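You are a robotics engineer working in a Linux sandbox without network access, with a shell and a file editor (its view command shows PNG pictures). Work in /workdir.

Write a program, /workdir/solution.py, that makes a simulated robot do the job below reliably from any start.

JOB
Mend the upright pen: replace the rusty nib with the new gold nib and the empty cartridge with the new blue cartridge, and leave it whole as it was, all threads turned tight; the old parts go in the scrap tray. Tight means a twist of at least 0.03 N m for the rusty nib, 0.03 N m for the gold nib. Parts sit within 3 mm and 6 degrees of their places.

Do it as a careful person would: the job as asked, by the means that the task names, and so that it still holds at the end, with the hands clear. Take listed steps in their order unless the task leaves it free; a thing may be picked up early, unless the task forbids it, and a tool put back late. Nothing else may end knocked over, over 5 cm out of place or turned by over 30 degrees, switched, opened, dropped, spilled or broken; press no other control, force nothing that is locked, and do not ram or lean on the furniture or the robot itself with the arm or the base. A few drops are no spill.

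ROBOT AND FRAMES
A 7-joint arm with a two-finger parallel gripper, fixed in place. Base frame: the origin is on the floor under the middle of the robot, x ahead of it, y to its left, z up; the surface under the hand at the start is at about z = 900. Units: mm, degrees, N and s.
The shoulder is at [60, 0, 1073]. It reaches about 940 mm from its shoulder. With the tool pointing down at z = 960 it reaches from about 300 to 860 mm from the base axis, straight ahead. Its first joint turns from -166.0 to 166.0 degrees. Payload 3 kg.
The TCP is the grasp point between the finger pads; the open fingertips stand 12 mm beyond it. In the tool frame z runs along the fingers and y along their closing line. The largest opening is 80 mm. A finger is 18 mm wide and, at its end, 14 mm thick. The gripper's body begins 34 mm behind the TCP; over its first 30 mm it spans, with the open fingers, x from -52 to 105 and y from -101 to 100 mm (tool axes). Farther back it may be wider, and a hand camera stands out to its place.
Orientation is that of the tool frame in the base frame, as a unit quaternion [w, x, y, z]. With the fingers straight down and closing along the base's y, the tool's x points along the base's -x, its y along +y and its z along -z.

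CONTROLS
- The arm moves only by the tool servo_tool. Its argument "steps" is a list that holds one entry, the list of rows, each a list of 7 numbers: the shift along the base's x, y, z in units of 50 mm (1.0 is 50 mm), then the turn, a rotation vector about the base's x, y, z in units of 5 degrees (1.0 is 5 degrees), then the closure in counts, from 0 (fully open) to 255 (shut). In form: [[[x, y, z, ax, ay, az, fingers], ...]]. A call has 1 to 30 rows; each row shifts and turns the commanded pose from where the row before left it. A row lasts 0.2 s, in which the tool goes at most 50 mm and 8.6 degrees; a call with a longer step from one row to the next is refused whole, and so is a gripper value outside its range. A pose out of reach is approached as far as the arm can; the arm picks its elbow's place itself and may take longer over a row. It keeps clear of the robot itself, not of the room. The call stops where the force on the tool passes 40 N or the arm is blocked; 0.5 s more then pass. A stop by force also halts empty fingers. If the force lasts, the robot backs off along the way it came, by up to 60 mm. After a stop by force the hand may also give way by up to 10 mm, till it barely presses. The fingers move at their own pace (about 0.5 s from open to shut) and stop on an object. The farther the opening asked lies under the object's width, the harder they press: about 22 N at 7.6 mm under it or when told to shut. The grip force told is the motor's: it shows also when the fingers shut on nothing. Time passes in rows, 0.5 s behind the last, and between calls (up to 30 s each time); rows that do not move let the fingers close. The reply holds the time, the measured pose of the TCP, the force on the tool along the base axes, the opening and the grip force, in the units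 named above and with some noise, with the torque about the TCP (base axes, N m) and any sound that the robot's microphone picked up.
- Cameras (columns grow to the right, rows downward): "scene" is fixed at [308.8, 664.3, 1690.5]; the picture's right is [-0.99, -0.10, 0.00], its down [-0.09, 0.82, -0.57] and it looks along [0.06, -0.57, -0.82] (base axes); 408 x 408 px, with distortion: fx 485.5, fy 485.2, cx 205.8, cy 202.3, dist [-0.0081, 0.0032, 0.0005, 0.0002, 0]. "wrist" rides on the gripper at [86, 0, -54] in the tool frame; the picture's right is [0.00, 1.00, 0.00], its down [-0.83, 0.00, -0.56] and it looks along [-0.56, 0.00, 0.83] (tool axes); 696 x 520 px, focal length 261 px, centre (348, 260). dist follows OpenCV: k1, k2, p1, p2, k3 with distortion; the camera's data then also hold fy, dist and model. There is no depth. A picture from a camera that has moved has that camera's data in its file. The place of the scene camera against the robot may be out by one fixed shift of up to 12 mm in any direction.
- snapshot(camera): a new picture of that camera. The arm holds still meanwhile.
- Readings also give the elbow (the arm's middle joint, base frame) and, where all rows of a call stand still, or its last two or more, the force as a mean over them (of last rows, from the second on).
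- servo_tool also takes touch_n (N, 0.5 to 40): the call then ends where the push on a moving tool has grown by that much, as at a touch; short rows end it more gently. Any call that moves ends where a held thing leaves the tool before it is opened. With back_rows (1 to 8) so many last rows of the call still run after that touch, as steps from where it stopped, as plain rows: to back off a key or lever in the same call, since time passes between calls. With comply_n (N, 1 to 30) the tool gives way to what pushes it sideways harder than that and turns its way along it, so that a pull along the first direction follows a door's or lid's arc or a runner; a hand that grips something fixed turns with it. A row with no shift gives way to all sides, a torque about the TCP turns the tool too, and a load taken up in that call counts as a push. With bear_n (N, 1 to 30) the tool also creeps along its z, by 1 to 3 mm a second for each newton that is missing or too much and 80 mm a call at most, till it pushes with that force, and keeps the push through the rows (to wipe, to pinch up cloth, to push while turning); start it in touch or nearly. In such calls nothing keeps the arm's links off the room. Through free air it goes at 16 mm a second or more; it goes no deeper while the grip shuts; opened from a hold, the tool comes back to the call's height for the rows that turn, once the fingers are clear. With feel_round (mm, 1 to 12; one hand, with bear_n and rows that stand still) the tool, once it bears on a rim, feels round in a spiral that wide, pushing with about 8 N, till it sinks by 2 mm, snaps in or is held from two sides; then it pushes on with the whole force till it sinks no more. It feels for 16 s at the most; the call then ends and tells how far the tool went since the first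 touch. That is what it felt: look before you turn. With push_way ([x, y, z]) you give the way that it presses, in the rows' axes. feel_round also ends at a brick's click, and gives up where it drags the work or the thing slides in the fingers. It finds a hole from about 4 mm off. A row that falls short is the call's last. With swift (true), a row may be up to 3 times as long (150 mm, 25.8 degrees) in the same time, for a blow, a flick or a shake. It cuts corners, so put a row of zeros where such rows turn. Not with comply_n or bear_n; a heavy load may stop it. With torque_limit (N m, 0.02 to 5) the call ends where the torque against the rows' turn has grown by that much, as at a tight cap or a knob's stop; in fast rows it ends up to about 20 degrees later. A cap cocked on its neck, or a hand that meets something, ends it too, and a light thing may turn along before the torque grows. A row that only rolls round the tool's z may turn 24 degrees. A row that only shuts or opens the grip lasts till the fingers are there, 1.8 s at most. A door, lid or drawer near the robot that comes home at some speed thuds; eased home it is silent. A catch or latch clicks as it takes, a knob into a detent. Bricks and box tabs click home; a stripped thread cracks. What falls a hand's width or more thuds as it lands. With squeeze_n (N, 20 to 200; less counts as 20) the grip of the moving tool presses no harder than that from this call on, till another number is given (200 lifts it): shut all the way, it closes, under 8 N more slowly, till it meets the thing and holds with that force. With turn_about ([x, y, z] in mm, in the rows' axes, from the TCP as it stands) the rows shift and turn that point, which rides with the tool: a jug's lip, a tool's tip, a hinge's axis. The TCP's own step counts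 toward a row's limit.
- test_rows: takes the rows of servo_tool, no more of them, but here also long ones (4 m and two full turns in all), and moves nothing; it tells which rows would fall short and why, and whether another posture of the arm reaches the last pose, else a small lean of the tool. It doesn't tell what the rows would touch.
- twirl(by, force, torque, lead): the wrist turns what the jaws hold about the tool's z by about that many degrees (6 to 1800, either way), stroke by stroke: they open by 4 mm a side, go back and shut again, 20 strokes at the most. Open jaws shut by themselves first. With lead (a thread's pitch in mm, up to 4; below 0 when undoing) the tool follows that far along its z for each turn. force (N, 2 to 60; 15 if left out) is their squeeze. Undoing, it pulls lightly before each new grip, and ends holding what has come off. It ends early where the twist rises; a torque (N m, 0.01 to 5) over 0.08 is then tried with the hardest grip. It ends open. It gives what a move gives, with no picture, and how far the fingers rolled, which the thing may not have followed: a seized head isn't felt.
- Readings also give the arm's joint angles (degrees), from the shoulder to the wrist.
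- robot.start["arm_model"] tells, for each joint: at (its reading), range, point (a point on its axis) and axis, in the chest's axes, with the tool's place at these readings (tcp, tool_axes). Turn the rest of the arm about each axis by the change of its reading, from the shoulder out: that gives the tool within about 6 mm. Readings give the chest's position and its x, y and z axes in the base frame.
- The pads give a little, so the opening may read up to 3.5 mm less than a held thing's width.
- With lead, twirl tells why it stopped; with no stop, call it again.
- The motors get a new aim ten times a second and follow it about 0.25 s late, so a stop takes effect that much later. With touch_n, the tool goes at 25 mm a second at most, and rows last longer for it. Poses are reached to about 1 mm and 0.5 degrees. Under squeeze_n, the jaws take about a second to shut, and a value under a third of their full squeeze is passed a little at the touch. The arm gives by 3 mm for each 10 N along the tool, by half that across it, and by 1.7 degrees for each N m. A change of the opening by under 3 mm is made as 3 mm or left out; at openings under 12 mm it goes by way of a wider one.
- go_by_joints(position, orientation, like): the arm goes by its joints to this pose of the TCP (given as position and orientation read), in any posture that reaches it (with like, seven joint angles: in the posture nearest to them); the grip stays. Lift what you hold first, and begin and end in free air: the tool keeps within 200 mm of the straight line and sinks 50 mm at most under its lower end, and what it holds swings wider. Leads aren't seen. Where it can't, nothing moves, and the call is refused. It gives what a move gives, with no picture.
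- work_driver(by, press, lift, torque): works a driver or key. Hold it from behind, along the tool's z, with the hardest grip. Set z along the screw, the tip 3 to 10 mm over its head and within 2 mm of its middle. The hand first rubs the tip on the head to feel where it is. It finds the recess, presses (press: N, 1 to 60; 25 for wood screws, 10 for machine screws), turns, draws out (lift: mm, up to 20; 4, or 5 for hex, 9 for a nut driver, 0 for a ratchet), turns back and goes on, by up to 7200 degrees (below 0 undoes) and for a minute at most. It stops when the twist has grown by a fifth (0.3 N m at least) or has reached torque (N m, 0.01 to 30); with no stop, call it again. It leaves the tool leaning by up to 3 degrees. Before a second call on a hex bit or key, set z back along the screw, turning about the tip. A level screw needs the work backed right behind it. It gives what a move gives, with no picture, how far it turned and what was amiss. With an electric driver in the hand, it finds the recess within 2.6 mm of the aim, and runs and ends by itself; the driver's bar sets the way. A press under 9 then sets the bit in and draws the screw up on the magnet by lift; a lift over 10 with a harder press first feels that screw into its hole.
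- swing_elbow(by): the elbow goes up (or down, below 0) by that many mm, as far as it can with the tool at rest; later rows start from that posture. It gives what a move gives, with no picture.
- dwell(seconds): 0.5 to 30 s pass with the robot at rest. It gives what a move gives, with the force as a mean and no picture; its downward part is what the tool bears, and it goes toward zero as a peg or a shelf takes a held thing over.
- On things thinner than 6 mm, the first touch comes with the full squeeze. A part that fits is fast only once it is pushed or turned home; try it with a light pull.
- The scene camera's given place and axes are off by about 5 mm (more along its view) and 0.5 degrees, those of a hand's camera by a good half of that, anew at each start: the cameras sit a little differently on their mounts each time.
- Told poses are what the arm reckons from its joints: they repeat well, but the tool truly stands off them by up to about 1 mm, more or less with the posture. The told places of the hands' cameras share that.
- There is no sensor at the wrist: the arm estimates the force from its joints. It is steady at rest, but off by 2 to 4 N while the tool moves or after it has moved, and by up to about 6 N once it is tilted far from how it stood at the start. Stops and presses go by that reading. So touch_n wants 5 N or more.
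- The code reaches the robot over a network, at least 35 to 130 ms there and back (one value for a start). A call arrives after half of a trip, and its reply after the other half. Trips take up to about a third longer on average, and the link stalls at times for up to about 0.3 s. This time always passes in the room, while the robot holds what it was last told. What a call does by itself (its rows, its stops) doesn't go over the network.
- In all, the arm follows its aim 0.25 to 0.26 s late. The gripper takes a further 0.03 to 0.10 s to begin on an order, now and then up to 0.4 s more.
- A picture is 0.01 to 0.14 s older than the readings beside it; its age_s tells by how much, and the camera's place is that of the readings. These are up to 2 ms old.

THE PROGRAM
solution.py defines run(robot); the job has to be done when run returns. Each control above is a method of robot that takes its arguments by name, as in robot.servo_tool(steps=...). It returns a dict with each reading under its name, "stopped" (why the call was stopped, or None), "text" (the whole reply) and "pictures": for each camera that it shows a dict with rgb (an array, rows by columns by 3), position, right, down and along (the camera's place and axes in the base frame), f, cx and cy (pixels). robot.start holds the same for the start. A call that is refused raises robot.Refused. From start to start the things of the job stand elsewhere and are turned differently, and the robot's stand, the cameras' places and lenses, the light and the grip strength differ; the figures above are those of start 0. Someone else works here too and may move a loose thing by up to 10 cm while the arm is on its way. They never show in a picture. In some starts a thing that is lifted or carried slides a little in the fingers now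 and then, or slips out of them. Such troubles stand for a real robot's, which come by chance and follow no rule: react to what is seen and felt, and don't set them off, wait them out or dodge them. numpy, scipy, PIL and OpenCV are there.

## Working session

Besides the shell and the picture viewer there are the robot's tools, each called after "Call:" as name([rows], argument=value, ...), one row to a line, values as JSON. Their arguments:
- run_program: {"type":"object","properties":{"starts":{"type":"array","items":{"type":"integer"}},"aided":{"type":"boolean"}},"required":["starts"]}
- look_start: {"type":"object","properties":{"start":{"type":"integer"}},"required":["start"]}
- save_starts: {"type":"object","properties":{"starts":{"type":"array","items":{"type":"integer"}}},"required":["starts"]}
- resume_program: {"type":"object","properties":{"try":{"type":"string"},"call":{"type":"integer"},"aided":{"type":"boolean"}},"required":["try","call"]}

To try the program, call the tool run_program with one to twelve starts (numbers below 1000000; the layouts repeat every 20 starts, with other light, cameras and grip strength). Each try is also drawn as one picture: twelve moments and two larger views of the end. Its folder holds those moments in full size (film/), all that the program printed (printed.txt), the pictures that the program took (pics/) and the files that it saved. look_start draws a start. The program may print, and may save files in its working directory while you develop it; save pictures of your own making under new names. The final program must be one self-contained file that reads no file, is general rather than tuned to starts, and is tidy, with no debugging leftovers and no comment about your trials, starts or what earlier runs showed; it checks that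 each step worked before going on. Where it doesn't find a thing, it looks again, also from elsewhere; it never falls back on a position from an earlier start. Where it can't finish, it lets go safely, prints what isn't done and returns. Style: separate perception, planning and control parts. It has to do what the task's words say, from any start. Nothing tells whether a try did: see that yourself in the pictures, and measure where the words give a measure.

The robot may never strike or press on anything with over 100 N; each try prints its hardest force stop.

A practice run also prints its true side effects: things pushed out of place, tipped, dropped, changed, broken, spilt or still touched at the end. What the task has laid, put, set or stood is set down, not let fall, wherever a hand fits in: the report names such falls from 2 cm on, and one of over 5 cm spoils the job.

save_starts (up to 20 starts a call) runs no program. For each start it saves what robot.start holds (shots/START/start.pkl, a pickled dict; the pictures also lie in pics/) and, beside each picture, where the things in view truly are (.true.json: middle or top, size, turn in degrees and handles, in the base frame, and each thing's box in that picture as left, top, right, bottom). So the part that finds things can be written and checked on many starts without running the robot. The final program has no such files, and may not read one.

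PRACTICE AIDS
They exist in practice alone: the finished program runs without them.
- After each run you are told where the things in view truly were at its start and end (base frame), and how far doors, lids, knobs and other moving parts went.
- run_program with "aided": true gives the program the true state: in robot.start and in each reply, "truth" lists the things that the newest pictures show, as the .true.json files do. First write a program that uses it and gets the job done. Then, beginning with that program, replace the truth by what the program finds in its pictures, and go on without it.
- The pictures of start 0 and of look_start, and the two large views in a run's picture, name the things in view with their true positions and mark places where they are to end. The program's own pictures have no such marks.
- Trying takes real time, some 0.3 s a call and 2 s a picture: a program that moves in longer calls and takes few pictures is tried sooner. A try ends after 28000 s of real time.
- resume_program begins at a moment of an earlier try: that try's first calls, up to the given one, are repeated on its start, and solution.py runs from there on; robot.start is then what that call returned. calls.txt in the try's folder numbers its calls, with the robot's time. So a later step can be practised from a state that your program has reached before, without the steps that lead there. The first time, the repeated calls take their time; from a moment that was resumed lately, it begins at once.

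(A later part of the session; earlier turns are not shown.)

Call:
run_program(starts=[1003,1006,1009,1010,1011,1012,1013,1014,1015,1017,1018,1019], aided=true)

```text
start 1003: the program ran to its end; ended at 572 s after 323 calls; force stops 0; side effects: none; picture: runs/052_start1003/film.png
truly, at the start (base frame, mm): blue cartridge middle [387.0, 383.0, 941.0], turned -74.0 degrees; gold nib middle [375.0, 426.0, 957.0], turned -74.0 degrees; pen cap middle [369.0, 260.0, 1017.0], turned -90.0 degrees; scrap tray top [392.0, 163.0, 904.0], turned -175.0 degrees; spares block middle [387.0, 383.0, 915.0], turned -74.0 degrees
truly, at the end (base frame, mm): pen cap middle [369.0, 260.0, 1017.0], turned -94.0 degrees; rusty nib middle [427.0, 170.0, 910.0], turned 30.0 degrees; empty cartridge middle [373.0, 159.0, 908.0], turned -146.0 degrees; scrap tray top [392.0, 164.0, 904.0], turned -175.0 degrees; pen barrel middle [370.0, 260.0, 943.0], turned -72.0 degrees; scrap tray middle [392.0, 164.0, 909.0], turned -175.0 degrees; spares block middle [388.0, 382.0, 915.0], turned -73.0 degrees; blank jotter middle [550.0, 345.0, 903.0], turned -94.0 degrees; blank jotter middle [550.0, 450.0, 903.0], turned -87.0 degrees; hot foil press ram middle [755.0, 130.0, 1086.0], slid to -0.0 (shut 0.0, open 36.0); blank jotter middle [550.0, -35.0, 903.0], turned -91.0 degrees; hot foil press power switch middle [770.0, 320.0, 986.0], turned to -45.0 degrees (shut -45.0, open 45.0); hot foil press die middle [755.0, 130.0, 969.0], slid to -0.0 (shut 0.0, open 18.0)
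truly, parts that move: maker bench drawer one slides from 0 (shut) to 331 (open) mm: 0 at the start, 0 to 0 on the way, 0 at the end; hot foil press ram slides from 0 (shut) to 36 (open) mm: -0 at the start, -0 to -0 on the way, -0 at the end; hot foil press power switch turns from -45 (shut) to 45 (open) degrees: -45 at the start, -45 to -45 on the way, -45 at the end; hot foil press die slides from 0 (shut) to 18 (open) mm: -0 at the start, -0 to -0 on the way, -0 at the end; hot foil press table slides from 0 (shut) to 130 (open) mm: 0 at the start, 0 to 0 on the way, 0 at the end
The pen is mended.

start 1006: the program ran to its end; ended at 631 s after 356 calls; force stops 0; side effects: pen cap is still touched; picture: runs/052_start1006/film.png
truly, at the start (base frame, mm): blue cartridge middle [393.0, 298.0, 941.0], turned -90.0 degrees; gold nib middle [392.0, 343.0, 957.0], turned -90.0 degrees; pen cap middle [419.0, 160.0, 1017.0], turned -90.0 degrees; scrap tray top [420.0, 10.0, 904.0], turned -90.0 degrees; spares block middle [393.0, 298.0, 915.0], turned -90.0 degrees; pen barrel middle [420.0, 160.0, 943.0], turned -90.0 degrees
truly, at the end (base frame, mm): gold nib middle [420.0, 160.0, 1008.0], turned 92.0 degrees; pen cap middle [417.0, 160.0, 1172.0], turned -98.0 degrees; rusty nib middle [417.0, 35.0, 910.0], turned -133.0 degrees; empty cartridge middle [425.0, -13.0, 908.0], turned -142.0 degrees; scrap tray top [420.0, 10.0, 904.0], turned -90.0 degrees; pen barrel middle [420.0, 160.0, 943.0], turned -158.0 degrees; spares block middle [393.0, 298.0, 915.0], turned -90.0 degrees; scrap tray middle [420.0, 10.0, 909.0], turned -90.0 degrees; blank jotter middle [600.0, 245.0, 903.0], turned -94.0 degrees; blank jotter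 middle [600.0, 350.0, 903.0], turned -87.0 degrees; hot foil press ram middle [805.0, 30.0, 1086.0], slid to -0.0 (shut 0.0, open 36.0); blank jotter middle [600.0, -135.0, 903.0], turned -91.0 degrees
truly, parts that move: maker bench drawer one slides from 0 (shut) to 331 (open) mm: 0 at the start, 0 to 0 on the way, 0 at the end; hot foil press ram slides from 0 (shut) to 36 (open) mm: -0 at the start, -0 to -0 on the way, -0 at the end; hot foil press power switch turns from -45 (shut) to 45 (open) degrees: -45 at the start, -45 to -45 on the way, -45 at the end; hot foil press die slides from 0 (shut) to 18 (open) mm: -0 at the start, -0 to -0 on the way, -0 at the end; hot foil press table slides from 0 (shut) to 130 (open) mm: 0 at the start, 0 to 0 on the way, 0 at the end
Stopped: the cap does not go in. Not done: putting the cap on.

start 1009: the program ran to its end; ended at 580 s after 318 calls; force stops 0; side effects: none; picture: runs/052_start1009/film.png
truly, at the start (base frame, mm): blue cartridge middle [43.0, 549.0, 941.0], turned -16.0 degrees; gold nib middle [0.0, 561.0, 957.0], turned -16.0 degrees; pen cap middle [183.0, 480.0, 1017.0], turned -45.0 degrees; scrap tray top [290.0, 375.0, 904.0], turned -45.0 degrees; pen barrel middle [184.0, 481.0, 943.0], turned -45.0 degrees; scrap tray middle [290.0, 375.0, 909.0], turned -45.0 degrees; spares block middle [43.0, 549.0, 915.0], turned -16.0 degrees; blank jotter middle [251.0, 668.0, 903.0], turned -49.0 degrees; hot foil press lever middle [615.0, 577.0, 1222.0], turned to -0.0 degrees (shut 0.0, open 65.0); blank jotter middle [520.0, 400.0, 903.0], turned -46.0 degrees
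truly, at the end (base frame, mm): pen cap middle [182.0, 480.0, 1017.0], turned -52.0 degrees; rusty nib middle [274.0, 407.0, 910.0], turned 94.0 degrees; empty cartridge middle [308.0, 359.0, 908.0], turned -95.0 degrees; scrap tray top [290.0, 375.0, 904.0], turned -45.0 degrees; pen barrel middle [183.0, 481.0, 943.0], turned -156.0 degrees; spares block middle [43.0, 549.0, 915.0], turned -16.0 degrees; scrap tray middle [290.0, 375.0, 909.0], turned -45.0 degrees; blank jotter middle [251.0, 668.0, 903.0], turned -49.0 degrees; blank jotter middle [177.0, 742.0, 903.0], turned -42.0 degrees; hot foil press ram middle [548.0, 661.0, 1086.0], slid to -0.0 (shut 0.0, open 36.0); blank jotter middle [520.0, 400.0, 903.0], turned -46.0 degrees; hot foil press power switch middle [424.0, 806.0, 986.0], turned to -45.0 degrees (shut -45.0, open 45.0); hot foil press die middle [548.0, 661.0, 969.0], slid to -0.0 (shut 0.0, open 18.0); hot foil press lever middle [615.0, 577.0, 1222.0], turned to -0.0 degrees (shut 0.0, open 65.0)
truly, parts that move: hot foil press lever turns from 0 (shut) to 65 (open) degrees: -0 at the start, -0 to -0 on the way, -0 at the end; maker bench drawer one slides from 0 (shut) to 331 (open) mm: 0 at the start, 0 to 0 on the way, 0 at the end; hot foil press power switch turns from -45 (shut) to 45 (open) degrees: -45 at the start, -45 to -45 on the way, -45 at the end; hot foil press table slides from 0 (shut) to 130 (open) mm: 0 at the start, 0 to 0 on the way, 0 at the end; hot foil press die slides from 0 (shut) to 18 (open) mm: -0 at the start, -0 to -0 on the way, -0 at the end; hot foil press ram slides from 0 (shut) to 36 (open) mm: -0 at the start, -0 to -0 on the way, -0 at the end
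The pen is mended.

start 1010: the program ran to its end; ended at 534 s after 299 calls; force stops 0; side effects: none; picture: runs/052_start1010/film.png
truly, at the start (base frame, mm): blue cartridge middle [337.0, 473.0, 941.0], turned -119.0 degrees; gold nib middle [359.0, 513.0, 957.0], turned -119.0 degrees; pen cap middle [419.0, 310.0, 1017.0], turned -90.0 degrees; scrap tray top [420.0, 160.0, 904.0], turned -90.0 degrees; pen barrel middle [420.0, 310.0, 943.0], turned -90.0 degrees; scrap tray middle [420.0, 160.0, 909.0], turned -90.0 degrees; spares block middle [337.0, 473.0, 915.0], turned -119.0 degrees; blank jotter middle [600.0, 395.0, 903.0], turned -94.0 degrees
truly, at the end (base frame, mm): pen cap middle [419.0, 310.0, 1017.0], turned -87.0 degrees; rusty nib middle [428.0, 191.0, 910.0], turned 39.0 degrees; empty cartridge middle [424.0, 136.0, 908.0], turned -138.0 degrees; scrap tray top [420.0, 161.0, 904.0], turned -90.0 degrees; pen barrel middle [420.0, 310.0, 943.0], turned -77.0 degrees; scrap tray middle [420.0, 161.0, 909.0], turned -90.0 degrees; spares block middle [337.0, 473.0, 915.0], turned -119.0 degrees; blank jotter middle [600.0, 395.0, 903.0], turned -94.0 degrees; blank jotter middle [600.0, 500.0, 903.0], turned -87.0 degrees; maker bench drawer one middle [447.0, 285.0, 750.0], slid to 0.0 (shut 0.0, open 331.0); hot foil press ram middle [805.0, 180.0, 1086.0], slid to -0.0 (shut 0.0, open 36.0); blank jotter middle [600.0, 15.0, 903.0], turned -91.0 degrees; hot foil press power switch middle [820.0, 370.0, 986.0], turned to -45.0 degrees (shut -45.0, open 45.0); hot foil press die middle [805.0, 180.0, 969.0], slid to -0.0 (shut 0.0, open 18.0)
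truly, parts that move: maker bench drawer one slides from 0 (shut) to 331 (open) mm: 0 at the start, 0 to 0 on the way, 0 at the end; hot foil press ram slides from 0 (shut) to 36 (open) mm: -0 at the start, -0 to -0 on the way, -0 at the end; hot foil press power switch turns from -45 (shut) to 45 (open) degrees: -45 at the start, -45 to -45 on the way, -45 at the end; hot foil press die slides from 0 (shut) to 18 (open) mm: -0 at the start, -0 to -0 on the way, -0 at the end; hot foil press table slides from 0 (shut) to 130 (open) mm: 0 at the start, 0 to 0 on the way, 0 at the end; maker bench drawer two slides from 0 (shut) to 331 (open) mm: 0 at the start, 0 to 0 on the way, 0 at the end; hot foil press lever turns from 0 (shut) to 65 (open) degrees: -0 at the start, -0 to -0 on the way, -0 at the end
The pen is mended.

start 1011: the program ran to its end; ended at 520 s after 295 calls; force stops 0; side effects: none; picture: runs/052_start1011/film.png
truly, at the start (base frame, mm): blue cartridge middle [439.0, 445.0, 941.0], turned -79.0 degrees; gold nib middle [431.0, 489.0, 957.0], turned -79.0 degrees; pen cap middle [519.0, 310.0, 1017.0], turned -90.0 degrees; scrap tray top [520.0, 160.0, 904.0], turned -90.0 degrees; padded envelope middle [675.0, -145.0, 903.0], turned -88.0 degrees; blank jotter middle [700.0, 15.0, 903.0], turned -91.0 degrees; scrap tray middle [520.0, 160.0, 909.0], turned -90.0 degrees; hot foil press lever middle [893.0, 73.0, 1222.0], turned to -0.0 degrees (shut 0.0, open 65.0); padded envelope middle [775.0, -145.0, 903.0], turned -87.0 degrees; pen barrel middle [520.0, 310.0, 943.0], turned -90.0 degrees
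truly, at the end (base frame, mm): pen cap middle [519.0, 310.0, 1017.0], turned -93.0 degrees; rusty nib middle [522.0, 171.0, 910.0], turned -143.0 degrees; empty cartridge middle [523.0, 137.0, 908.0], turned -143.0 degrees; scrap tray top [520.0, 160.0, 904.0], turned -90.0 degrees; pen barrel middle [520.0, 310.0, 943.0], turned -116.0 degrees; spares block middle [439.0, 444.0, 915.0], turned -79.0 degrees; scrap tray middle [520.0, 160.0, 909.0], turned -90.0 degrees; blank jotter middle [700.0, 395.0, 903.0], turned -94.0 degrees; blank jotter middle [700.0, 500.0, 903.0], turned -87.0 degrees; blank jotter middle [700.0, 15.0, 903.0], turned -91.0 degrees; hot foil press die middle [905.0, 180.0, 969.0], slid to -0.0 (shut 0.0, open 18.0)
truly, parts that move: hot foil press lever turns from 0 (shut) to 65 (open) degrees: -0 at the start, -0 to -0 on the way, -0 at the end; maker bench drawer one slides from 0 (shut) to 331 (open) mm: 0 at the start, 0 to 0 on the way, 0 at the end; hot foil press power switch turns from -45 (shut) to 45 (open) degrees: -45 at the start, -45 to -45 on the way, -45 at the end; hot foil press die slides from 0 (shut) to 18 (open) mm: -0 at the start, -0 to -0 on the way, -0 at the end; hot foil press table slides from 0 (shut) to 130 (open) mm: 0 at the start, 0 to 0 on the way, 0 at the end; hot foil press ram slides from 0 (shut) to 36 (open) mm: -0 at the start, -0 to -0 on the way, -0 at the end; maker bench drawer two slides from 0 (shut) to 331 (open) mm: 0 at the start, 0 to 0 on the way, 0 at the end
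The pen is mended.

start 1012: the program ran to its end; ended at 589 s after 327 calls; force stops 0; side effects: none; picture: runs/052_start1012/film.png
truly, at the start (base frame, mm): blue cartridge middle [113.0, 657.0, 941.0], turned -44.0 degrees; gold nib middle [80.0, 688.0, 957.0], turned -44.0 degrees; pen cap middle [148.0, 515.0, 1017.0], turned -45.0 degrees; scrap tray top [255.0, 410.0, 904.0], turned -45.0 degrees; hot foil press lever middle [580.0, 612.0, 1222.0], turned to -0.0 degrees (shut 0.0, open 65.0); scrap tray middle [255.0, 410.0, 909.0], turned -45.0 degrees; pen barrel middle [149.0, 516.0, 943.0], turned -45.0 degrees; blank jotter middle [484.0, 435.0, 903.0], turned -46.0 degrees; hot foil press ram middle [513.0, 696.0, 1086.0], slid to -0.0 (shut 0.0, open 36.0)
truly, at the end (base frame, mm): pen cap middle [148.0, 516.0, 1017.0], turned -50.0 degrees; rusty nib middle [241.0, 389.0, 910.0], turned 82.0 degrees; empty cartridge middle [273.0, 395.0, 908.0], turned -98.0 degrees; scrap tray top [254.0, 410.0, 904.0], turned -45.0 degrees; pen barrel middle [149.0, 516.0, 943.0], turned -76.0 degrees; spares block middle [113.0, 657.0, 915.0], turned -44.0 degrees; scrap tray middle [254.0, 410.0, 909.0], turned -45.0 degrees; blank jotter middle [216.0, 704.0, 903.0], turned -49.0 degrees; blank jotter middle [141.0, 778.0, 903.0], turned -42.0 degrees; maker bench drawer one middle [185.0, 517.0, 750.0], slid to 0.0 (shut 0.0, open 331.0); hot foil press ram middle [513.0, 696.0, 1086.0], slid to -0.0 (shut 0.0, open 36.0); blank jotter middle [484.0, 435.0, 903.0], turned -46.0 degrees; hot foil press power switch middle [389.0, 841.0, 986.0], turned to -45.0 degrees (shut -45.0, open 45.0); hot foil press die middle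 [513.0, 696.0, 969.0], slid to -0.0 (shut 0.0, open 18.0); hot foil press lever middle [580.0, 612.0, 1222.0], turned to -0.0 degrees (shut 0.0, open 65.0)
truly, parts that move: hot foil press lever turns from 0 (shut) to 65 (open) degrees: -0 at the start, -0 to -0 on the way, -0 at the end; hot foil press ram slides from 0 (shut) to 36 (open) mm: -0 at the start, -0 to -0 on the way, -0 at the end; maker bench drawer one slides from 0 (shut) to 331 (open) mm: 0 at the start, 0 to 0 on the way, 0 at the end; hot foil press power switch turns from -45 (shut) to 45 (open) degrees: -45 at the start, -45 to -45 on the way, -45 at the end; hot foil press die slides from 0 (shut) to 18 (open) mm: -0 at the start, -0 to -0 on the way, -0 at the end; hot foil press table slides from 0 (shut) to 130 (open) mm: 0 at the start, 0 to 0 on the way, 0 at the end; maker bench drawer two slides from 0 (shut) to 331 (open) mm: 0 at the start, 0 to 0 on the way, 0 at the end
The pen is mended.

start 1013: the program ran to its end; ended at 606 s after 347 calls; force stops 0; side effects: none; picture: runs/052_start1013/film.png
truly, at the start (base frame, mm): blue cartridge middle [270.0, 225.0, 941.0], turned -87.0 degrees; gold nib middle [268.0, 270.0, 957.0], turned -87.0 degrees; pen cap middle [369.0, 210.0, 1017.0], turned -90.0 degrees; scrap tray top [370.0, 60.0, 904.0], turned -90.0 degrees; spares block middle [271.0, 225.0, 915.0], turned -87.0 degrees; pen barrel middle [370.0, 210.0, 943.0], turned -90.0 degrees
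truly, at the end (base frame, mm): pen cap middle [369.0, 210.0, 1017.0], turned -87.0 degrees; rusty nib middle [373.0, 86.0, 910.0], turned 54.0 degrees; empty cartridge middle [373.0, 36.0, 908.0], turned -143.0 degrees; scrap tray top [370.0, 61.0, 904.0], turned -90.0 degrees; pen barrel middle [370.0, 210.0, 943.0], turned -116.0 degrees; spares block middle [270.0, 224.0, 915.0], turned -86.0 degrees; scrap tray middle [370.0, 61.0, 909.0], turned -90.0 degrees; blank jotter middle [550.0, 295.0, 903.0], turned -94.0 degrees; blank jotter middle [550.0, 400.0, 903.0], turned -87.0 degrees; hot foil press ram middle [755.0, 80.0, 1086.0], slid to -0.0 (shut 0.0, open 36.0); blank jotter middle [550.0, -85.0, 903.0], turned -91.0 degrees; hot foil press power switch middle [770.0, 270.0, 986.0], turned to -45.0 degrees (shut -45.0, open 45.0); hot foil press die middle [755.0, 80.0, 969.0], slid to -0.0 (shut 0.0, open 18.0)
truly, parts that move: hot foil press ram slides from 0 (shut) to 36 (open) mm: -0 at the start, -0 to -0 on the way, -0 at the end; hot foil press lever turns from 0 (shut) to 65 (open) degrees: -0 at the start, -0 to -0 on the way, -0 at the end; hot foil press power switch turns from -45 (shut) to 45 (open) degrees: -45 at the start, -45 to -45 on the way, -45 at the end; hot foil press die slides from 0 (shut) to 18 (open) mm: -0 at the start, -0 to -0 on the way, -0 at the end; hot foil press table slides from 0 (shut) to 130 (open) mm: 0 at the start, 0 to 0 on the way, 0 at the end; maker bench drawer one slides from 0 (shut) to 331 (open) mm: 0 at the start, 0 to 0 on the way, 0 at the end; maker bench drawer two slides from 0 (shut) to 331 (open) mm: 0 at the start, 0 to 0 on the way, 0 at the end
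The pen is mended.

start 1014: the program ran to its end; ended at 637 s after 356 calls; force stops 0; side effects: none; picture: runs/052_start1014/film.png
truly, at the start (base frame, mm): blue cartridge middle [106.0, 493.0, 941.0], turned -72.0 degrees; gold nib middle [91.0, 536.0, 957.0], turned -72.0 degrees; pen cap middle [218.0, 515.0, 1017.0], turned -45.0 degrees; scrap tray top [325.0, 410.0, 904.0], turned -45.0 degrees; spares block middle [106.0, 493.0, 915.0], turned -72.0 degrees; pen barrel middle [219.0, 516.0, 943.0], turned -45.0 degrees; scrap tray middle [325.0, 410.0, 909.0], turned -45.0 degrees
truly, at the end (base frame, mm): pen cap middle [219.0, 516.0, 1017.0], turned -50.0 degrees; rusty nib middle [316.0, 415.0, 910.0], turned -97.0 degrees; empty cartridge middle [343.0, 393.0, 908.0], turned -97.0 degrees; scrap tray top [324.0, 410.0, 904.0], turned -45.0 degrees; pen barrel middle [220.0, 516.0, 943.0], turned -37.0 degrees; spares block middle [106.0, 492.0, 915.0], turned -71.0 degrees; scrap tray middle [324.0, 410.0, 909.0], turned -45.0 degrees; blank jotter middle [286.0, 704.0, 903.0], turned -49.0 degrees; blank jotter middle [212.0, 778.0, 903.0], turned -42.0 degrees; hot foil press ram middle [583.0, 696.0, 1086.0], slid to -0.0 (shut 0.0, open 36.0); blank jotter middle [555.0, 435.0, 903.0], turned -46.0 degrees; hot foil press power switch middle [460.0, 841.0, 986.0], turned to -45.0 degrees (shut -45.0, open 45.0); hot foil press die middle [583.0, 696.0, 969.0], slid to -0.0 (shut 0.0, open 18.0)
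truly, parts that move: maker bench drawer one slides from 0 (shut) to 331 (open) mm: 0 at the start, 0 to 0 on the way, 0 at the end; hot foil press ram slides from 0 (shut) to 36 (open) mm: -0 at the start, -0 to -0 on the way, -0 at the end; hot foil press power switch turns from -45 (shut) to 45 (open) degrees: -45 at the start, -45 to -45 on the way, -45 at the end; hot foil press die slides from 0 (shut) to 18 (open) mm: -0 at the start, -0 to -0 on the way, -0 at the end; hot foil press table slides from 0 (shut) to 130 (open) mm: 0 at the start, 0 to 0 on the way, 0 at the end; hot foil press lever turns from 0 (shut) to 65 (open) degrees: -0 at the start, -0 to -0 on the way, -0 at the end; maker bench drawer two slides from 0 (shut) to 331 (open) mm: 0 at the start, 0 to 0 on the way, 0 at the end
The pen is mended.

start 1015: the program ran to its end; ended at 595 s after 360 calls; force stops 0; side effects: none; picture: runs/052_start1015/film.png
truly, at the start (base frame, mm): blue cartridge middle [105.0, 603.0, 941.0], turned -73.0 degrees; gold nib middle [92.0, 646.0, 957.0], turned -73.0 degrees; pen cap middle [218.0, 445.0, 1017.0], turned -45.0 degrees; scrap tray top [325.0, 339.0, 904.0], turned -45.0 degrees; spares block middle [105.0, 603.0, 915.0], turned -73.0 degrees
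truly, at the end (base frame, mm): pen cap middle [218.0, 445.0, 1017.0], turned -51.0 degrees; rusty nib middle [307.0, 346.0, 910.0], turned 98.0 degrees; empty cartridge middle [343.0, 328.0, 908.0], turned -92.0 degrees; scrap tray top [325.0, 339.0, 904.0], turned -45.0 degrees; pen barrel middle [219.0, 446.0, 943.0], turned -113.0 degrees; scrap tray middle [325.0, 339.0, 909.0], turned -45.0 degrees; spares block middle [104.0, 604.0, 915.0], turned -73.0 degrees; blank jotter middle [286.0, 633.0, 903.0], turned -49.0 degrees; blank jotter middle [212.0, 707.0, 903.0], turned -42.0 degrees; blank jotter middle [555.0, 364.0, 903.0], turned -46.0 degrees
truly, parts that move: maker bench drawer one slides from 0 (shut) to 331 (open) mm: 0 at the start, 0 to 0 on the way, 0 at the end; hot foil press power switch turns from -45 (shut) to 45 (open) degrees: -45 at the start, -45 to -45 on the way, -45 at the end; hot foil press die slides from 0 (shut) to 18 (open) mm: -0 at the start, -0 to -0 on the way, -0 at the end; hot foil press table slides from 0 (shut) to 130 (open) mm: 0 at the start, 0 to 0 on the way, 0 at the end; hot foil press ram slides from 0 (shut) to 36 (open) mm: -0 at the start, -0 to -0 on the way, -0 at the end
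The pen is mended.

start 1017: the program ran to its end; ended at 531 s after 289 calls; force stops 0; side effects: none; picture: runs/052_start1017/film.png
truly, at the start (base frame, mm): blue cartridge middle [350.0, 369.0, 941.0], turned -98.0 degrees; gold nib middle [356.0, 414.0, 957.0], turned -98.0 degrees; pen cap middle [419.0, 210.0, 1017.0], turned -90.0 degrees; scrap tray top [420.0, 60.0, 904.0], turned -90.0 degrees; pen barrel middle [420.0, 210.0, 943.0], turned -90.0 degrees; scrap tray middle [420.0, 60.0, 909.0], turned -90.0 degrees; hot foil press lever middle [793.0, -27.0, 1222.0], turned to -0.0 degrees (shut 0.0, open 65.0); hot foil press ram middle [805.0, 80.0, 1086.0], slid to -0.0 (shut 0.0, open 36.0); blank jotter middle [600.0, 295.0, 903.0], turned -94.0 degrees; spares block middle [350.0, 369.0, 915.0], turned -98.0 degrees; blank jotter middle [600.0, -85.0, 903.0], turned -91.0 degrees
truly, at the end (base frame, mm): pen cap middle [419.0, 210.0, 1017.0], turned -94.0 degrees; rusty nib middle [413.0, 85.0, 910.0], turned -135.0 degrees; empty cartridge middle [424.0, 36.0, 908.0], turned -135.0 degrees; scrap tray top [420.0, 61.0, 904.0], turned -90.0 degrees; pen barrel middle [420.0, 210.0, 943.0], turned -73.0 degrees; scrap tray middle [420.0, 61.0, 909.0], turned -90.0 degrees; spares block middle [349.0, 369.0, 915.0], turned -98.0 degrees; blank jotter middle [600.0, 295.0, 903.0], turned -94.0 degrees; blank jotter middle [600.0, 400.0, 903.0], turned -87.0 degrees; maker bench drawer one middle [447.0, 185.0, 750.0], slid to 0.0 (shut 0.0, open 331.0); blank jotter middle [600.0, -85.0, 903.0], turned -91.0 degrees; hot foil press power switch middle [820.0, 270.0, 986.0], turned to -45.0 degrees (shut -45.0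, open 45.0)
truly, parts that move: hot foil press lever turns from 0 (shut) to 65 (open) degrees: -0 at the start, -0 to -0 on the way, -0 at the end; hot foil press ram slides from 0 (shut) to 36 (open) mm: -0 at the start, -0 to -0 on the way, -0 at the end; maker bench drawer one slides from 0 (shut) to 331 (open) mm: 0 at the start, 0 to 0 on the way, 0 at the end; hot foil press power switch turns from -45 (shut) to 45 (open) degrees: -45 at the start, -45 to -45 on the way, -45 at the end; hot foil press die slides from 0 (shut) to 18 (open) mm: -0 at the start, -0 to -0 on the way, -0 at the end; hot foil press table slides from 0 (shut) to 130 (open) mm: 0 at the start, 0 to 0 on the way, 0 at the end; maker bench drawer two slides from 0 (shut) to 331 (open) mm: 0 at the start, 0 to 0 on the way, 0 at the end
The pen is mended.

start 1018: the program ran to its end; ended at 126 s after 96 calls; force stops 0; side effects: pen cap is still touched; picture: runs/052_start1018/film.png
truly, at the start (base frame, mm): blue cartridge middle [383.0, 484.0, 941.0], turned -86.0 degrees; gold nib middle [380.0, 529.0, 957.0], turned -86.0 degrees; pen cap middle [369.0, 310.0, 1017.0], turned -90.0 degrees; scrap tray top [370.0, 160.0, 904.0], turned -90.0 degrees; pen barrel middle [370.0, 310.0, 943.0], turned -90.0 degrees; scrap tray middle [370.0, 160.0, 909.0], turned -90.0 degrees; spares block middle [383.0, 484.0, 915.0], turned -86.0 degrees; blank jotter middle [550.0, 395.0, 903.0], turned -94.0 degrees; hot foil press ram middle [755.0, 180.0, 1086.0], slid to -0.0 (shut 0.0, open 36.0); hot foil press lever middle [743.0, 73.0, 1222.0], turned to -0.0 degrees (shut 0.0, open 65.0); blank jotter middle [550.0, 15.0, 903.0], turned -91.0 degrees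; blank jotter middle [550.0, 500.0, 903.0], turned -87.0 degrees
truly, at the end (base frame, mm): blue cartridge middle [383.0, 484.0, 941.0], turned -86.0 degrees; gold nib middle [380.0, 529.0, 957.0], turned -86.0 degrees; pen cap middle [386.0, 437.0, 1173.0], turned 7.0 degrees; rusty nib middle [370.0, 310.0, 1008.0], turned -90.0 degrees; scrap tray top [370.0, 160.0, 904.0], turned -90.0 degrees; spares block middle [383.0, 484.0, 915.0], turned -86.0 degrees; pen barrel middle [370.0, 310.0, 943.0], turned -90.0 degrees; blank jotter middle [550.0, 395.0, 903.0], turned -94.0 degrees; blank jotter middle [550.0, 500.0, 903.0], turned -87.0 degrees; scrap tray middle [370.0, 160.0, 909.0], turned -90.0 degrees; hot foil press power switch middle [770.0, 370.0, 986.0], turned to -45.0 degrees (shut -45.0, open 45.0)
truly, parts that move: hot foil press ram slides from 0 (shut) to 36 (open) mm: -0 at the start, -0 to -0 on the way, -0 at the end; hot foil press lever turns from 0 (shut) to 65 (open) degrees: -0 at the start, -0 to -0 on the way, -0 at the end; maker bench drawer one slides from 0 (shut) to 331 (open) mm: 0 at the start, 0 to 0 on the way, 0 at the end; hot foil press power switch turns from -45 (shut) to 45 (open) degrees: -45 at the start, -45 to -45 on the way, -45 at the end; hot foil press die slides from 0 (shut) to 18 (open) mm: -0 at the start, -0 to -0 on the way, -0 at the end; hot foil press table slides from 0 (shut) to 130 (open) mm: 0 at the start, 0 to 0 on the way, 0 at the end; maker bench drawer two slides from 0 (shut) to 331 (open) mm: 0 at the start, 0 to 0 on the way, 0 at the end
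Stopped: the cap does not go in. Not done: taking the cap off, scrapping the rusty nib, scrapping the empty cartridge, fitting the blue cartridge, screwing the gold nib tight, putting the cap on.

start 1019: the program ran to its end; ended at 618 s after 380 calls; force stops 0; side effects: none; picture: runs/052_start1019/film.png
truly, at the start (base frame, mm): blue cartridge middle [387.0, 485.0, 941.0], turned -93.0 degrees; gold nib middle [389.0, 530.0, 957.0], turned -93.0 degrees; pen cap middle [369.0, 310.0, 1017.0], turned -90.0 degrees; scrap tray top [370.0, 160.0, 904.0], turned -90.0 degrees; scrap tray middle [370.0, 160.0, 909.0], turned -90.0 degrees; blank jotter middle [550.0, 15.0, 903.0], turned -91.0 degrees; hot foil press lever middle [743.0, 73.0, 1222.0], turned to -0.0 degrees (shut 0.0, open 65.0); padded envelope middle [525.0, -145.0, 903.0], turned -88.0 degrees; pen barrel middle [370.0, 310.0, 943.0], turned -90.0 degrees; padded envelope middle [625.0, -145.0, 903.0], turned -87.0 degrees; hot foil press ram middle [755.0, 180.0, 1086.0], slid to -0.0 (shut 0.0, open 36.0)
truly, at the end (base frame, mm): pen cap middle [368.0, 310.0, 1017.0], turned -91.0 degrees; rusty nib middle [373.0, 189.0, 910.0], turned 40.0 degrees; empty cartridge middle [374.0, 137.0, 908.0], turned -135.0 degrees; scrap tray top [370.0, 160.0, 904.0], turned -90.0 degrees; pen barrel middle [370.0, 310.0, 943.0], turned 107.0 degrees; scrap tray middle [370.0, 160.0, 909.0], turned -90.0 degrees; spares block middle [387.0, 485.0, 915.0], turned -93.0 degrees; blank jotter middle [550.0, 395.0, 903.0], turned -94.0 degrees; blank jotter middle [550.0, 500.0, 903.0], turned -87.0 degrees; maker bench drawer one middle [396.0, 285.0, 750.0], slid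 to 0.0 (shut 0.0, open 331.0); hot foil press ram middle [755.0, 180.0, 1086.0], slid to -0.0 (shut 0.0, open 36.0); blank jotter middle [550.0, 15.0, 903.0], turned -91.0 degrees; hot foil press power switch middle [770.0, 370.0, 986.0], turned to -45.0 degrees (shut -45.0, open 45.0); hot foil press die middle [755.0, 180.0, 969.0], slid to -0.0 (shut 0.0, open 18.0); hot foil press lever middle [743.0, 73.0, 1222.0], turned to -0.0 degrees (shut 0.0, open 65.0)
truly, parts that move: hot foil press lever turns from 0 (shut) to 65 (open) degrees: -0 at the start, -0 to -0 on the way, -0 at the end; hot foil press ram slides from 0 (shut) to 36 (open) mm: -0 at the start, -0 to -0 on the way, -0 at the end; maker bench drawer one slides from 0 (shut) to 331 (open) mm: 0 at the start, 0 to 0 on the way, 0 at the end; hot foil press power switch turns from -45 (shut) to 45 (open) degrees: -45 at the start, -45 to -45 on the way, -45 at the end; hot foil press die slides from 0 (shut) to 18 (open) mm: -0 at the start, -0 to -0 on the way, -0 at the end; hot foil press table slides from 0 (shut) to 130 (open) mm: 0 at the start, 0 to 0 on the way, 0 at the end; maker bench drawer two slides from 0 (shut) to 331 (open) mm: 0 at the start, 0 to 0 on the way, 0 at the end
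The pen is mended.
```

```bash
cd /workdir; python3 dev/sumry.py 052
```

```text
start1003 | The pen is mended. | strokes 5 pulls 1 1 hops [1, 0, 0, 3] cartF 1.79 tw 45 45 2! turn 1080 odd [('rusty nib', -3.8, 1.6, 2)] refind 0 trays 0 ['pop', 'snap']
start1006 | Stopped: the cap does not go in. Not done: putting the cap on. | strokes 5 pulls 1 1 hops [0, 0, 0, 11] cartF 3.99 tw 45 45 45 21! 2! turn 1079 odd [] refind 0 trays 0 ['pop']
start1009 | The pen is mended. | strokes 5 pulls 1 1 hops [0, 0, 1, 1] cartF -1.61 tw 45 45 45 45 8! turn 1074 odd [] refind 0 trays 0 ['pop', 'snap']
start1010 | The pen is mended. | strokes 5 pulls 1 1 hops [0, 0, 0, 0] cartF -0.69 tw 45 34! 2! turn 1081 odd [] refind 0 trays 0 ['pop', 'snap']
start1011 | The pen is mended. | strokes 5 pulls 1 1 hops [0, 0, 0, 0] cartF 3.39 tw 45 45 2! turn 1081 odd [('rusty nib', 1.4, -0.1, 4)] refind 0 trays 0 ['pop', 'snap']
start1012 | The pen is mended. | strokes 5 pulls 1 1 hops [0, 0, 0, 0] cartF 1.9 tw 45 34! 45 14! turn 1080 odd [] refind 0 trays 0 ['pop', 'snap']
start1013 | The pen is mended. | strokes 5 pulls 1 1 hops [0, 0, 1, 7] cartF 0.01 tw 45 34! 2! turn 1083 odd [] refind 0 trays 0 ['pop', 'snap']
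start1014 | The pen is mended. | strokes 5 pulls 1 1 hops [1, 0, 1, 0] cartF 4.23 tw 45 45 2! turn 1083 odd [('cap', 1.3, 4.4, 1), ('cap', 1.7, 4.0, 1)] refind 0 trays 0 ['pop', 'snap']
start1015 | The pen is mended. | strokes 5 pulls 1 1 hops [10, 0, 0, 0] cartF 6.78 tw 45 45 45 2! turn 1078 odd [] refind 0 trays 0 ['pop', 'snap']
start1017 | The pen is mended. | strokes 5 pulls 1 1 hops [0, 0, 0, 0] cartF 9.1 tw 45 45 2! turn 1092 odd [] refind 0 trays 0 ['pop', 'snap']
start1018 | Stopped: the cap does not go in. Not done: taking the cap off, scrappi | strokes 0 pulls 1 0 hops [11] cartF None tw  turn  odd [] refind 0 trays -2 ['pop']
start1019 | The pen is mended. | strokes 5 pulls 1 1 hops [3, 0, 0, 8] cartF 0.31 tw 45 45 45 45 45 2! turn 1081 odd [] refind 0 trays 0 ['pop', 'snap']
```

```bash
cd /workdir && cat src/a_head.py src/c_plan.py src/d_arm.py
```

```text
"""Mend the upright pen: new cartridge and gold nib in, the old ones into the scrap tray.

Units are mm, degrees, N and N m. Positions are in the robot's base frame unless a name says "tool".
The barrel stands loosely in its stand, so whenever a part has to be pulled or turned against it,
the hand leans the pen until the barrel binds in the stand's bore.
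"""
from dataclasses import dataclass

import cv2
import numpy as np
from scipy.ndimage import map_coordinates
from scipy.optimize import least_squares
from scipy.spatial.transform import Rotation


class Trouble(Exception):
    """A step of the job could not be done."""


# ---------------------------------------------------------------------------------------------
# Sizes of the things
# ---------------------------------------------------------------------------------------------

@dataclass(frozen=True)
class Rod:
    """A stretch of an upright round thing as the camera sees it; with no length, the rim of a hole."""
    colour: str
    radius: float
    low: float
    high: float


@dataclass(frozen=True)
class Part:
    """A part of the pen. It is gripped at hang above its foot; home is the foot's height in the pen."""
    name: str
    colour: str
    width: float
    length: float
    hang: float
    home: float


BENCH = 900.0
STAND_TOP = BLOCK_TOP = BENCH + 30
PIVOT = BENCH + 21                      # the pen leans about this height in the stand's bore
MOUTH = BENCH + 80                      # top of the barrel
LEDGE = MOUTH - 6                       # where the barrel narrows to the cartridge's bore
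TRAY_FLOOR, TRAY_RIM = BENCH + 4, BENCH + 18
TRAY_HALF = np.array([61.0, 46.0])
THREAD_TURN = 1080.0                    # from the nib's first catch to its seat

CAP = Part("cap", "red", 17, 74, 50, MOUTH)
OLD_NIB = Part("rusty nib", "dark", 12, 65, 33.5, BENCH + 75)
NEW_NIB = Part("gold nib", "dark", 12, 65, 34.5, BENCH + 75)
OLD_CARTRIDGE = Part("empty cartridge", "pale", 7, 72, 68.5, BENCH + 26)
NEW_CARTRIDGE = Part("blue cartridge", "blue", 7, 72, 60, BENCH + 26)

CAPPED_PEN = Rod("red", 8.5, MOUTH + 8, MOUTH + 62)
BARREL = Rod("red", 7.1, STAND_TOP + 6, STAND_TOP + 32)


@dataclass(frozen=True)
class Seat:
    """A hole in the spares block, this far along it, and how it looks with and without its part."""
    along: float
    floor: float
    filled: Rod
    empty: Rod


SEATS = {
    CAP: Seat(45, BENCH + 18, Rod("red", 8.5, BLOCK_TOP + 6, BLOCK_TOP + 48), Rod("dark", 9.4, BLOCK_TOP, BLOCK_TOP)),
    NEW_CARTRIDGE: Seat(0, BENCH + 5, Rod("blue", 3.3, BLOCK_TOP + 6, BLOCK_TOP + 38),
                        Rod("dark", 4.3, BLOCK_TOP, BLOCK_TOP)),
    NEW_NIB: Seat(-45, BENCH + 25, Rod("dark", 6, BLOCK_TOP + 5, BLOCK_TOP + 20), Rod("dark", 5, BLOCK_TOP, BLOCK_TOP)),
}

FINGERTIP = 12.3                        # beyond the TCP
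FINGERTIP_ROW = 315                     # the hand shows below this row of the wrist camera's picture


# ---------------------------------------------------------------------------------------------
# Geometry
# ---------------------------------------------------------------------------------------------

UP = np.array([0.0, 0.0, 1.0])


def turn(vector):
    """Rotation matrix of a rotation vector in degrees."""
    return Rotation.from_rotvec(np.asarray(vector, float), degrees=True).as_matrix()


def turn_between(first, second):
    """Rotation vector in degrees, about the base axes, that takes one orientation to another."""
    return Rotation.from_matrix(second @ first.T).as_rotvec(degrees=True)


def heading(angle):
    """Level unit vector at this angle from the base's x."""
    return np.array([np.cos(np.radians(angle)), np.sin(np.radians(angle)), 0.0])


def bearing(vector):
    """Angle of a vector's level part from the base's x."""
    return float(np.degrees(np.arctan2(vector[1], vector[0])))


def wrapped(angle, period=360.0):
    return (angle + period / 2) % period - period / 2


def at_height(point, z):
    return np.array([point[0], point[1], z], float)


def apart(first, second):
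    """Level distance."""
    return np.linalg.norm((first - second)[..., :2], axis=-1)


def hand_frame(yaw, pitch=0.0):
    """Tool axes with the fingers down, pitched about the closing line so that the camera rises."""
    return turn(UP * yaw) @ turn([0, pitch, 0]) @ np.diag([-1.0, 1.0, -1.0])


# ---------------------------------------------------------------------------------------------
# Planning
# ---------------------------------------------------------------------------------------------

YAW_RANGE = (-108, 198)                 # of the hand, from the direction in which the arm points
LAY_PITCH = 45.0
SEARCH = [(0, 0), (1.3, 0), (-1.3, 0), (0, 1.3), (0, -1.3), (0, 0), (2.6, 0), (-2.6, 0), (0, 2.6), (0, -2.6), (0, 0)]


def post(place, radius, top):
    """Rows of x, y, z, radius: balls that fill an upright obstacle."""
    return np.array([[place[0], place[1], z, radius] for z in np.arange(top - radius / 2, BENCH, -6.0)])


def clearance(pos, rot, opening, balls):
    """Least distance between the hand and the obstacles."""
    reach = opening / 2
    boxes = np.array([[[-10, -reach - 15, -12], [10, reach + 15, FINGERTIP]],
                      [[-13, -reach - 26, -34], [13, reach + 26, -12]],
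                      [[-52, -101, -130], [105, 101, -34]],
                      [[-75, -110, -300], [105, 110, -130]]])
    local = ((balls[:, :3] - pos) @ rot)[:, None]
    outside = np.maximum(np.maximum(boxes[:, 0] - local, local - boxes[:, 1]), 0)
    return float((np.linalg.norm(outside, axis=2) - balls[:, 3:]).min())


def yaw_choices(side):
    return side + np.arange(YAW_RANGE[0], YAW_RANGE[1] + 1, 3.0)


def choose_yaw(pos, side, opening, balls, wish, clip=None):
    """The yaw nearest to wish that leaves the hand room at pos, and keeps the pads off a cap's clip."""
    def cost(yaw):
        room = clearance(pos, hand_frame(yaw), opening, balls)
        on_clip = 0 if clip is None else max(0, abs(wrapped(yaw - clip, 180)) - 25)
        return 3 * max(0, 14 - room) + 30 * max(0, 4 - room) + 2 * on_clip + abs(yaw - wish) / 30

    yaw = min(yaw_choices(side), key=cost)
    if clearance(pos, hand_frame(yaw), opening, balls) <= 0:
        raise Trouble("the hand has no room where it has to work")
    return yaw


def laying_arc(part, hang, middle, yaw):
    """TCP places from where the slanting part's foot meets the tray's floor to where it nearly lies."""
    foot = at_height(middle, TRAY_FLOOR + part.width / 2) - heading(yaw) * part.length / 2
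    flattest = np.degrees(np.arcsin(min(26 / hang, np.sin(np.radians(LAY_PITCH)))))
    slopes = np.radians(np.linspace(90 - LAY_PITCH, flattest, 8))
    return [foot + hang * (heading(yaw) * np.cos(slope) + UP * np.sin(slope)) for slope in slopes]


def laying_plans(part, hang, tray, aside, side, balls):
    """Yaws and arcs that lay a part into the tray, this far from its middle, the best first.

    The wrist leans the way that the yaw points. Sideways is best: toward the robot it runs out of travel,
    and away from it there may be tall things on the bench.
    """
    middle, angle = tray
    plans = []
    for yaw in side + np.arange(YAW_RANGE[0], YAW_RANGE[1] + 1, 9.0):
        arc = laying_arc(part, hang, middle + heading(angle) * aside, yaw)
        ends = middle + heading(angle) * aside + np.outer([-1, 1], heading(yaw)) * (part.length / 2 + part.width)
        inside = (TRAY_HALF - np.abs((ends - middle) @ turn(UP * angle))[:, :2]).min()
        room = min(clearance(pos, hand_frame(yaw, LAY_PITCH), part.width + 14, balls) for pos in (arc[0], arc[-1]))
        if inside > 0 and room > 8:
            outward = np.cos(np.radians(yaw - side))
            plans.append((max(0, 25 - room) + max(0, 8 - inside) + max(12 * outward, -40 * outward), yaw, arc))
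    return [plan[1:] for plan in sorted(plans, key=lambda plan: plan[0])]

# ---------------------------------------------------------------------------------------------
# Control: the arm
# ---------------------------------------------------------------------------------------------

class Arm:
    """Turns poses into servo rows and keeps track of the commanded pose, which rows build on."""

    ROW_MM, ROW_DEG, MAX_ROWS = 50.0, 5.0, 30

    def __init__(self, robot):
        self.robot = robot
        self.closure = 0
        self.shoulder = np.add(robot.start["chest position"], robot.start["arm_model"]["point"][0])
        self.take(robot.start)
        self.aim_here()

    def take(self, reply):
        self.reply = reply
        self.pos = np.array(reply["position"], float)
        w, x, y, z = reply["orientation"]
        self.rot = Rotation.from_quat([x, y, z, w]).as_matrix()
        self.force = np.array(reply.get("mean force", reply["wrist_force"]), float)
        self.width = reply["width"]

    def aim_here(self):
        self.aim_pos, self.aim_rot = self.pos.copy(), self.rot.copy()

    def side(self, point):
        """Direction in which a point lies from the shoulder."""
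        return bearing(point - self.shoulder)

    @property
    def yaw(self):
        """The hand's turn about the vertical, counted through the whole range of the last joint."""
        rough = self.side(self.pos) - self.reply["joint angles"][6]
        return rough + wrapped(bearing(self.aim_rot[:, 1]) - 90 - rough)

    def follow(self, poses, rest=0, **options):
        """One row for each pose, then rows at rest. Tells whether nothing stopped the arm."""
        rows = []
        for pos, rot in poses:
            shift, twist = (pos - self.aim_pos) / self.ROW_MM, turn_between(self.aim_rot, rot) / self.ROW_DEG
            rows.append([*map(float, shift), *map(float, twist), self.closure])
            self.aim_pos, self.aim_rot = np.array(pos, float), rot
        rows += [[0.0] * 6 + [self.closure]] * rest
        for first in range(0, len(rows), self.MAX_ROWS):
            self.take(self.robot.servo_tool(steps=[rows[first:first + self.MAX_ROWS]], **options))
            if self.reply["stopped"] or "out of reach" in self.reply["text"]:
                self.aim_here()
                return False
        return True

    def line(self, pos=None, rot=None, step=25.0, start=None):
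        """Poses along a straight line from the commanded pose (or from start)."""
        pos0, rot0 = start or (self.aim_pos, self.aim_rot)
        shift = np.zeros(3) if pos is None else pos - pos0
        twist = np.zeros(3) if rot is None else turn_between(rot0, rot)
        count = int(np.ceil(max(np.linalg.norm(shift) / step, np.linalg.norm(twist) / 8, 1e-6)))
        return [(pos0 + shift * k / count, turn(twist * k / count) @ rot0) for k in range(1, count + 1)]

    def move(self, pos=None, rot=None, step=25.0, rest=0, **options):
        return self.follow(self.line(pos, rot, step), rest, **options)

    def shift(self, by, step=25.0, rest=0, **options):
        return self.move(self.aim_pos + by, None, step, rest, **options)

    def roll(self, angle, advance=0.0, step=15.0):
        """Turn about the tool's own axis (anticlockwise from above) while backing along it."""
        pos, rot, axis = self.aim_pos, self.aim_rot, -self.aim_rot[:, 2]
        count = max(1, int(np.ceil(abs(angle) / step)))
        return self.follow([(pos + axis * advance * k / count, turn(axis * angle * k / count) @ rot)
                            for k in range(1, count + 1)])

    def twirl(self, angle, torque):
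        """Tighten what the jaws hold, and let go. Tells whether it took this torque and hardly turned."""
        self.take(self.robot.twirl(by=angle, force=60, torque=torque, lead=1.0))
        self.aim_here()
        return "rose to the torque" in str(self.reply["stopped"]) and abs(self.reply["fingers rolled"]) < 15

    def can_reach(self, yaw, poses):
        """Whether the arm could turn to this yaw on its way to the first pose and go on through the others."""
        rows, (pos, rot) = [], (self.aim_pos, self.aim_rot)
        for k, (next_pos, next_rot) in enumerate(poses):
            twist = turn_between(rot, next_rot) if k else UP * (yaw - self.yaw)
            rows.append([*map(float, (next_pos - pos) / self.ROW_MM), *map(float, twist / self.ROW_DEG), self.closure])
            pos, rot = next_pos, next_rot
        return "would fall short" not in self.robot.test_rows(steps=[rows])

    def by_joints(self, pos, yaw, like):
        x, y, z, w = Rotation.from_matrix(hand_frame(yaw)).as_quat()
        self.take(self.robot.go_by_joints(position=[*map(float, pos)], orientation=[*map(float, (w, x, y, z))],
                                          like=[*map(float, like)]))
        self.aim_here()
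        if self.reply["stopped"]:
            raise Trouble("the arm was stopped on its way")

    def reach_out(self, pos, yaw):
        """Go to a pose high over the bench and stand there with the elbow upright."""
        side = self.side(pos)
        if self.can_reach(self.yaw, [(pos, self.aim_rot)]):
            self.move(pos)
        else:
            self.round_the_mast(side)
        self.by_joints(pos, yaw, [side, -10, 0, 115, 0, 77, side - yaw])

    def round_the_mast(self, side):
        """Back away from the mast on the robot's stand, fold the arm and swing it through to the front."""
        def place(angle, radius):
            return self.shoulder + heading(angle) * radius + UP * 150

        self.shift(heading(bearing(self.pos - self.reply["elbow"]) + 90) * 150 - UP * 20)
        self.by_joints(place(190, 410) - UP * 25, 80, [120, -40, 50, 125, 35, 95, 110])
        for angle in (160, side):
            self.by_joints(place(angle, 110), angle - 90, [angle, -81, 0, 148, 0, 113, 90])

    def travel(self, pos, yaw, height):
        """Rise to this height, cross to above pos while turning to this yaw, and sink to pos."""
        height = max(height, pos[2])
        yaw0 = self.yaw
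        poses = self.line(at_height(self.aim_pos, max(height, self.aim_pos[2])))
        poses += self.line(None, hand_frame(yaw0), start=poses[-1])
        start, way = poses[-1][0], at_height(pos, height) - poses[-1][0]
        count = int(np.ceil(max(np.linalg.norm(way) / 30, abs(yaw - yaw0) / 8, 1)))
        poses += [(start + way * k, hand_frame(yaw0 + (yaw - yaw0) * k)) for k in np.arange(1, count + 1) / count]
        poses += self.line(pos, start=poses[-1])
        if not self.follow(poses, rest=1):
            raise Trouble("the arm could not get to where it has to work")

    def settle(self, pos, rot, tip=0.0, within=0.7):
        """In free air, creep until the point this far along the fingers is where that pose puts it."""
        goal = pos + rot[:, 2] * tip
        for _ in range(6):
            miss = goal - (self.pos + self.rot[:, 2] * tip)
            twist = turn_between(self.rot, rot)
            if np.linalg.norm(miss[:2]) < within and abs(miss[2]) < 1 and np.linalg.norm(twist) < 0.7:
                break
            twist = twist * (np.linalg.norm(twist) > 0.45)
            swing = np.cross(np.radians(twist), self.rot[:, 2] * tip)
            self.move(self.aim_pos + 0.6 * (miss - swing), turn(twist) @ self.aim_rot, rest=1)
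        self.aim_pos, self.aim_rot = self.pos + miss, self.rot.copy()

    def open(self, width):
        """Set the opening; fingers that cling to what they held are asked for more."""
        for asked in range(int(width), 81, 8):
            self.closure = int(round(255 * (1 - asked / 80)))
            self.follow([], rest=2)
            if self.width > width - 3:
                return
        raise Trouble("the fingers do not open")

    def shut(self):
        self.closure = 255
        self.follow([], rest=4)
```

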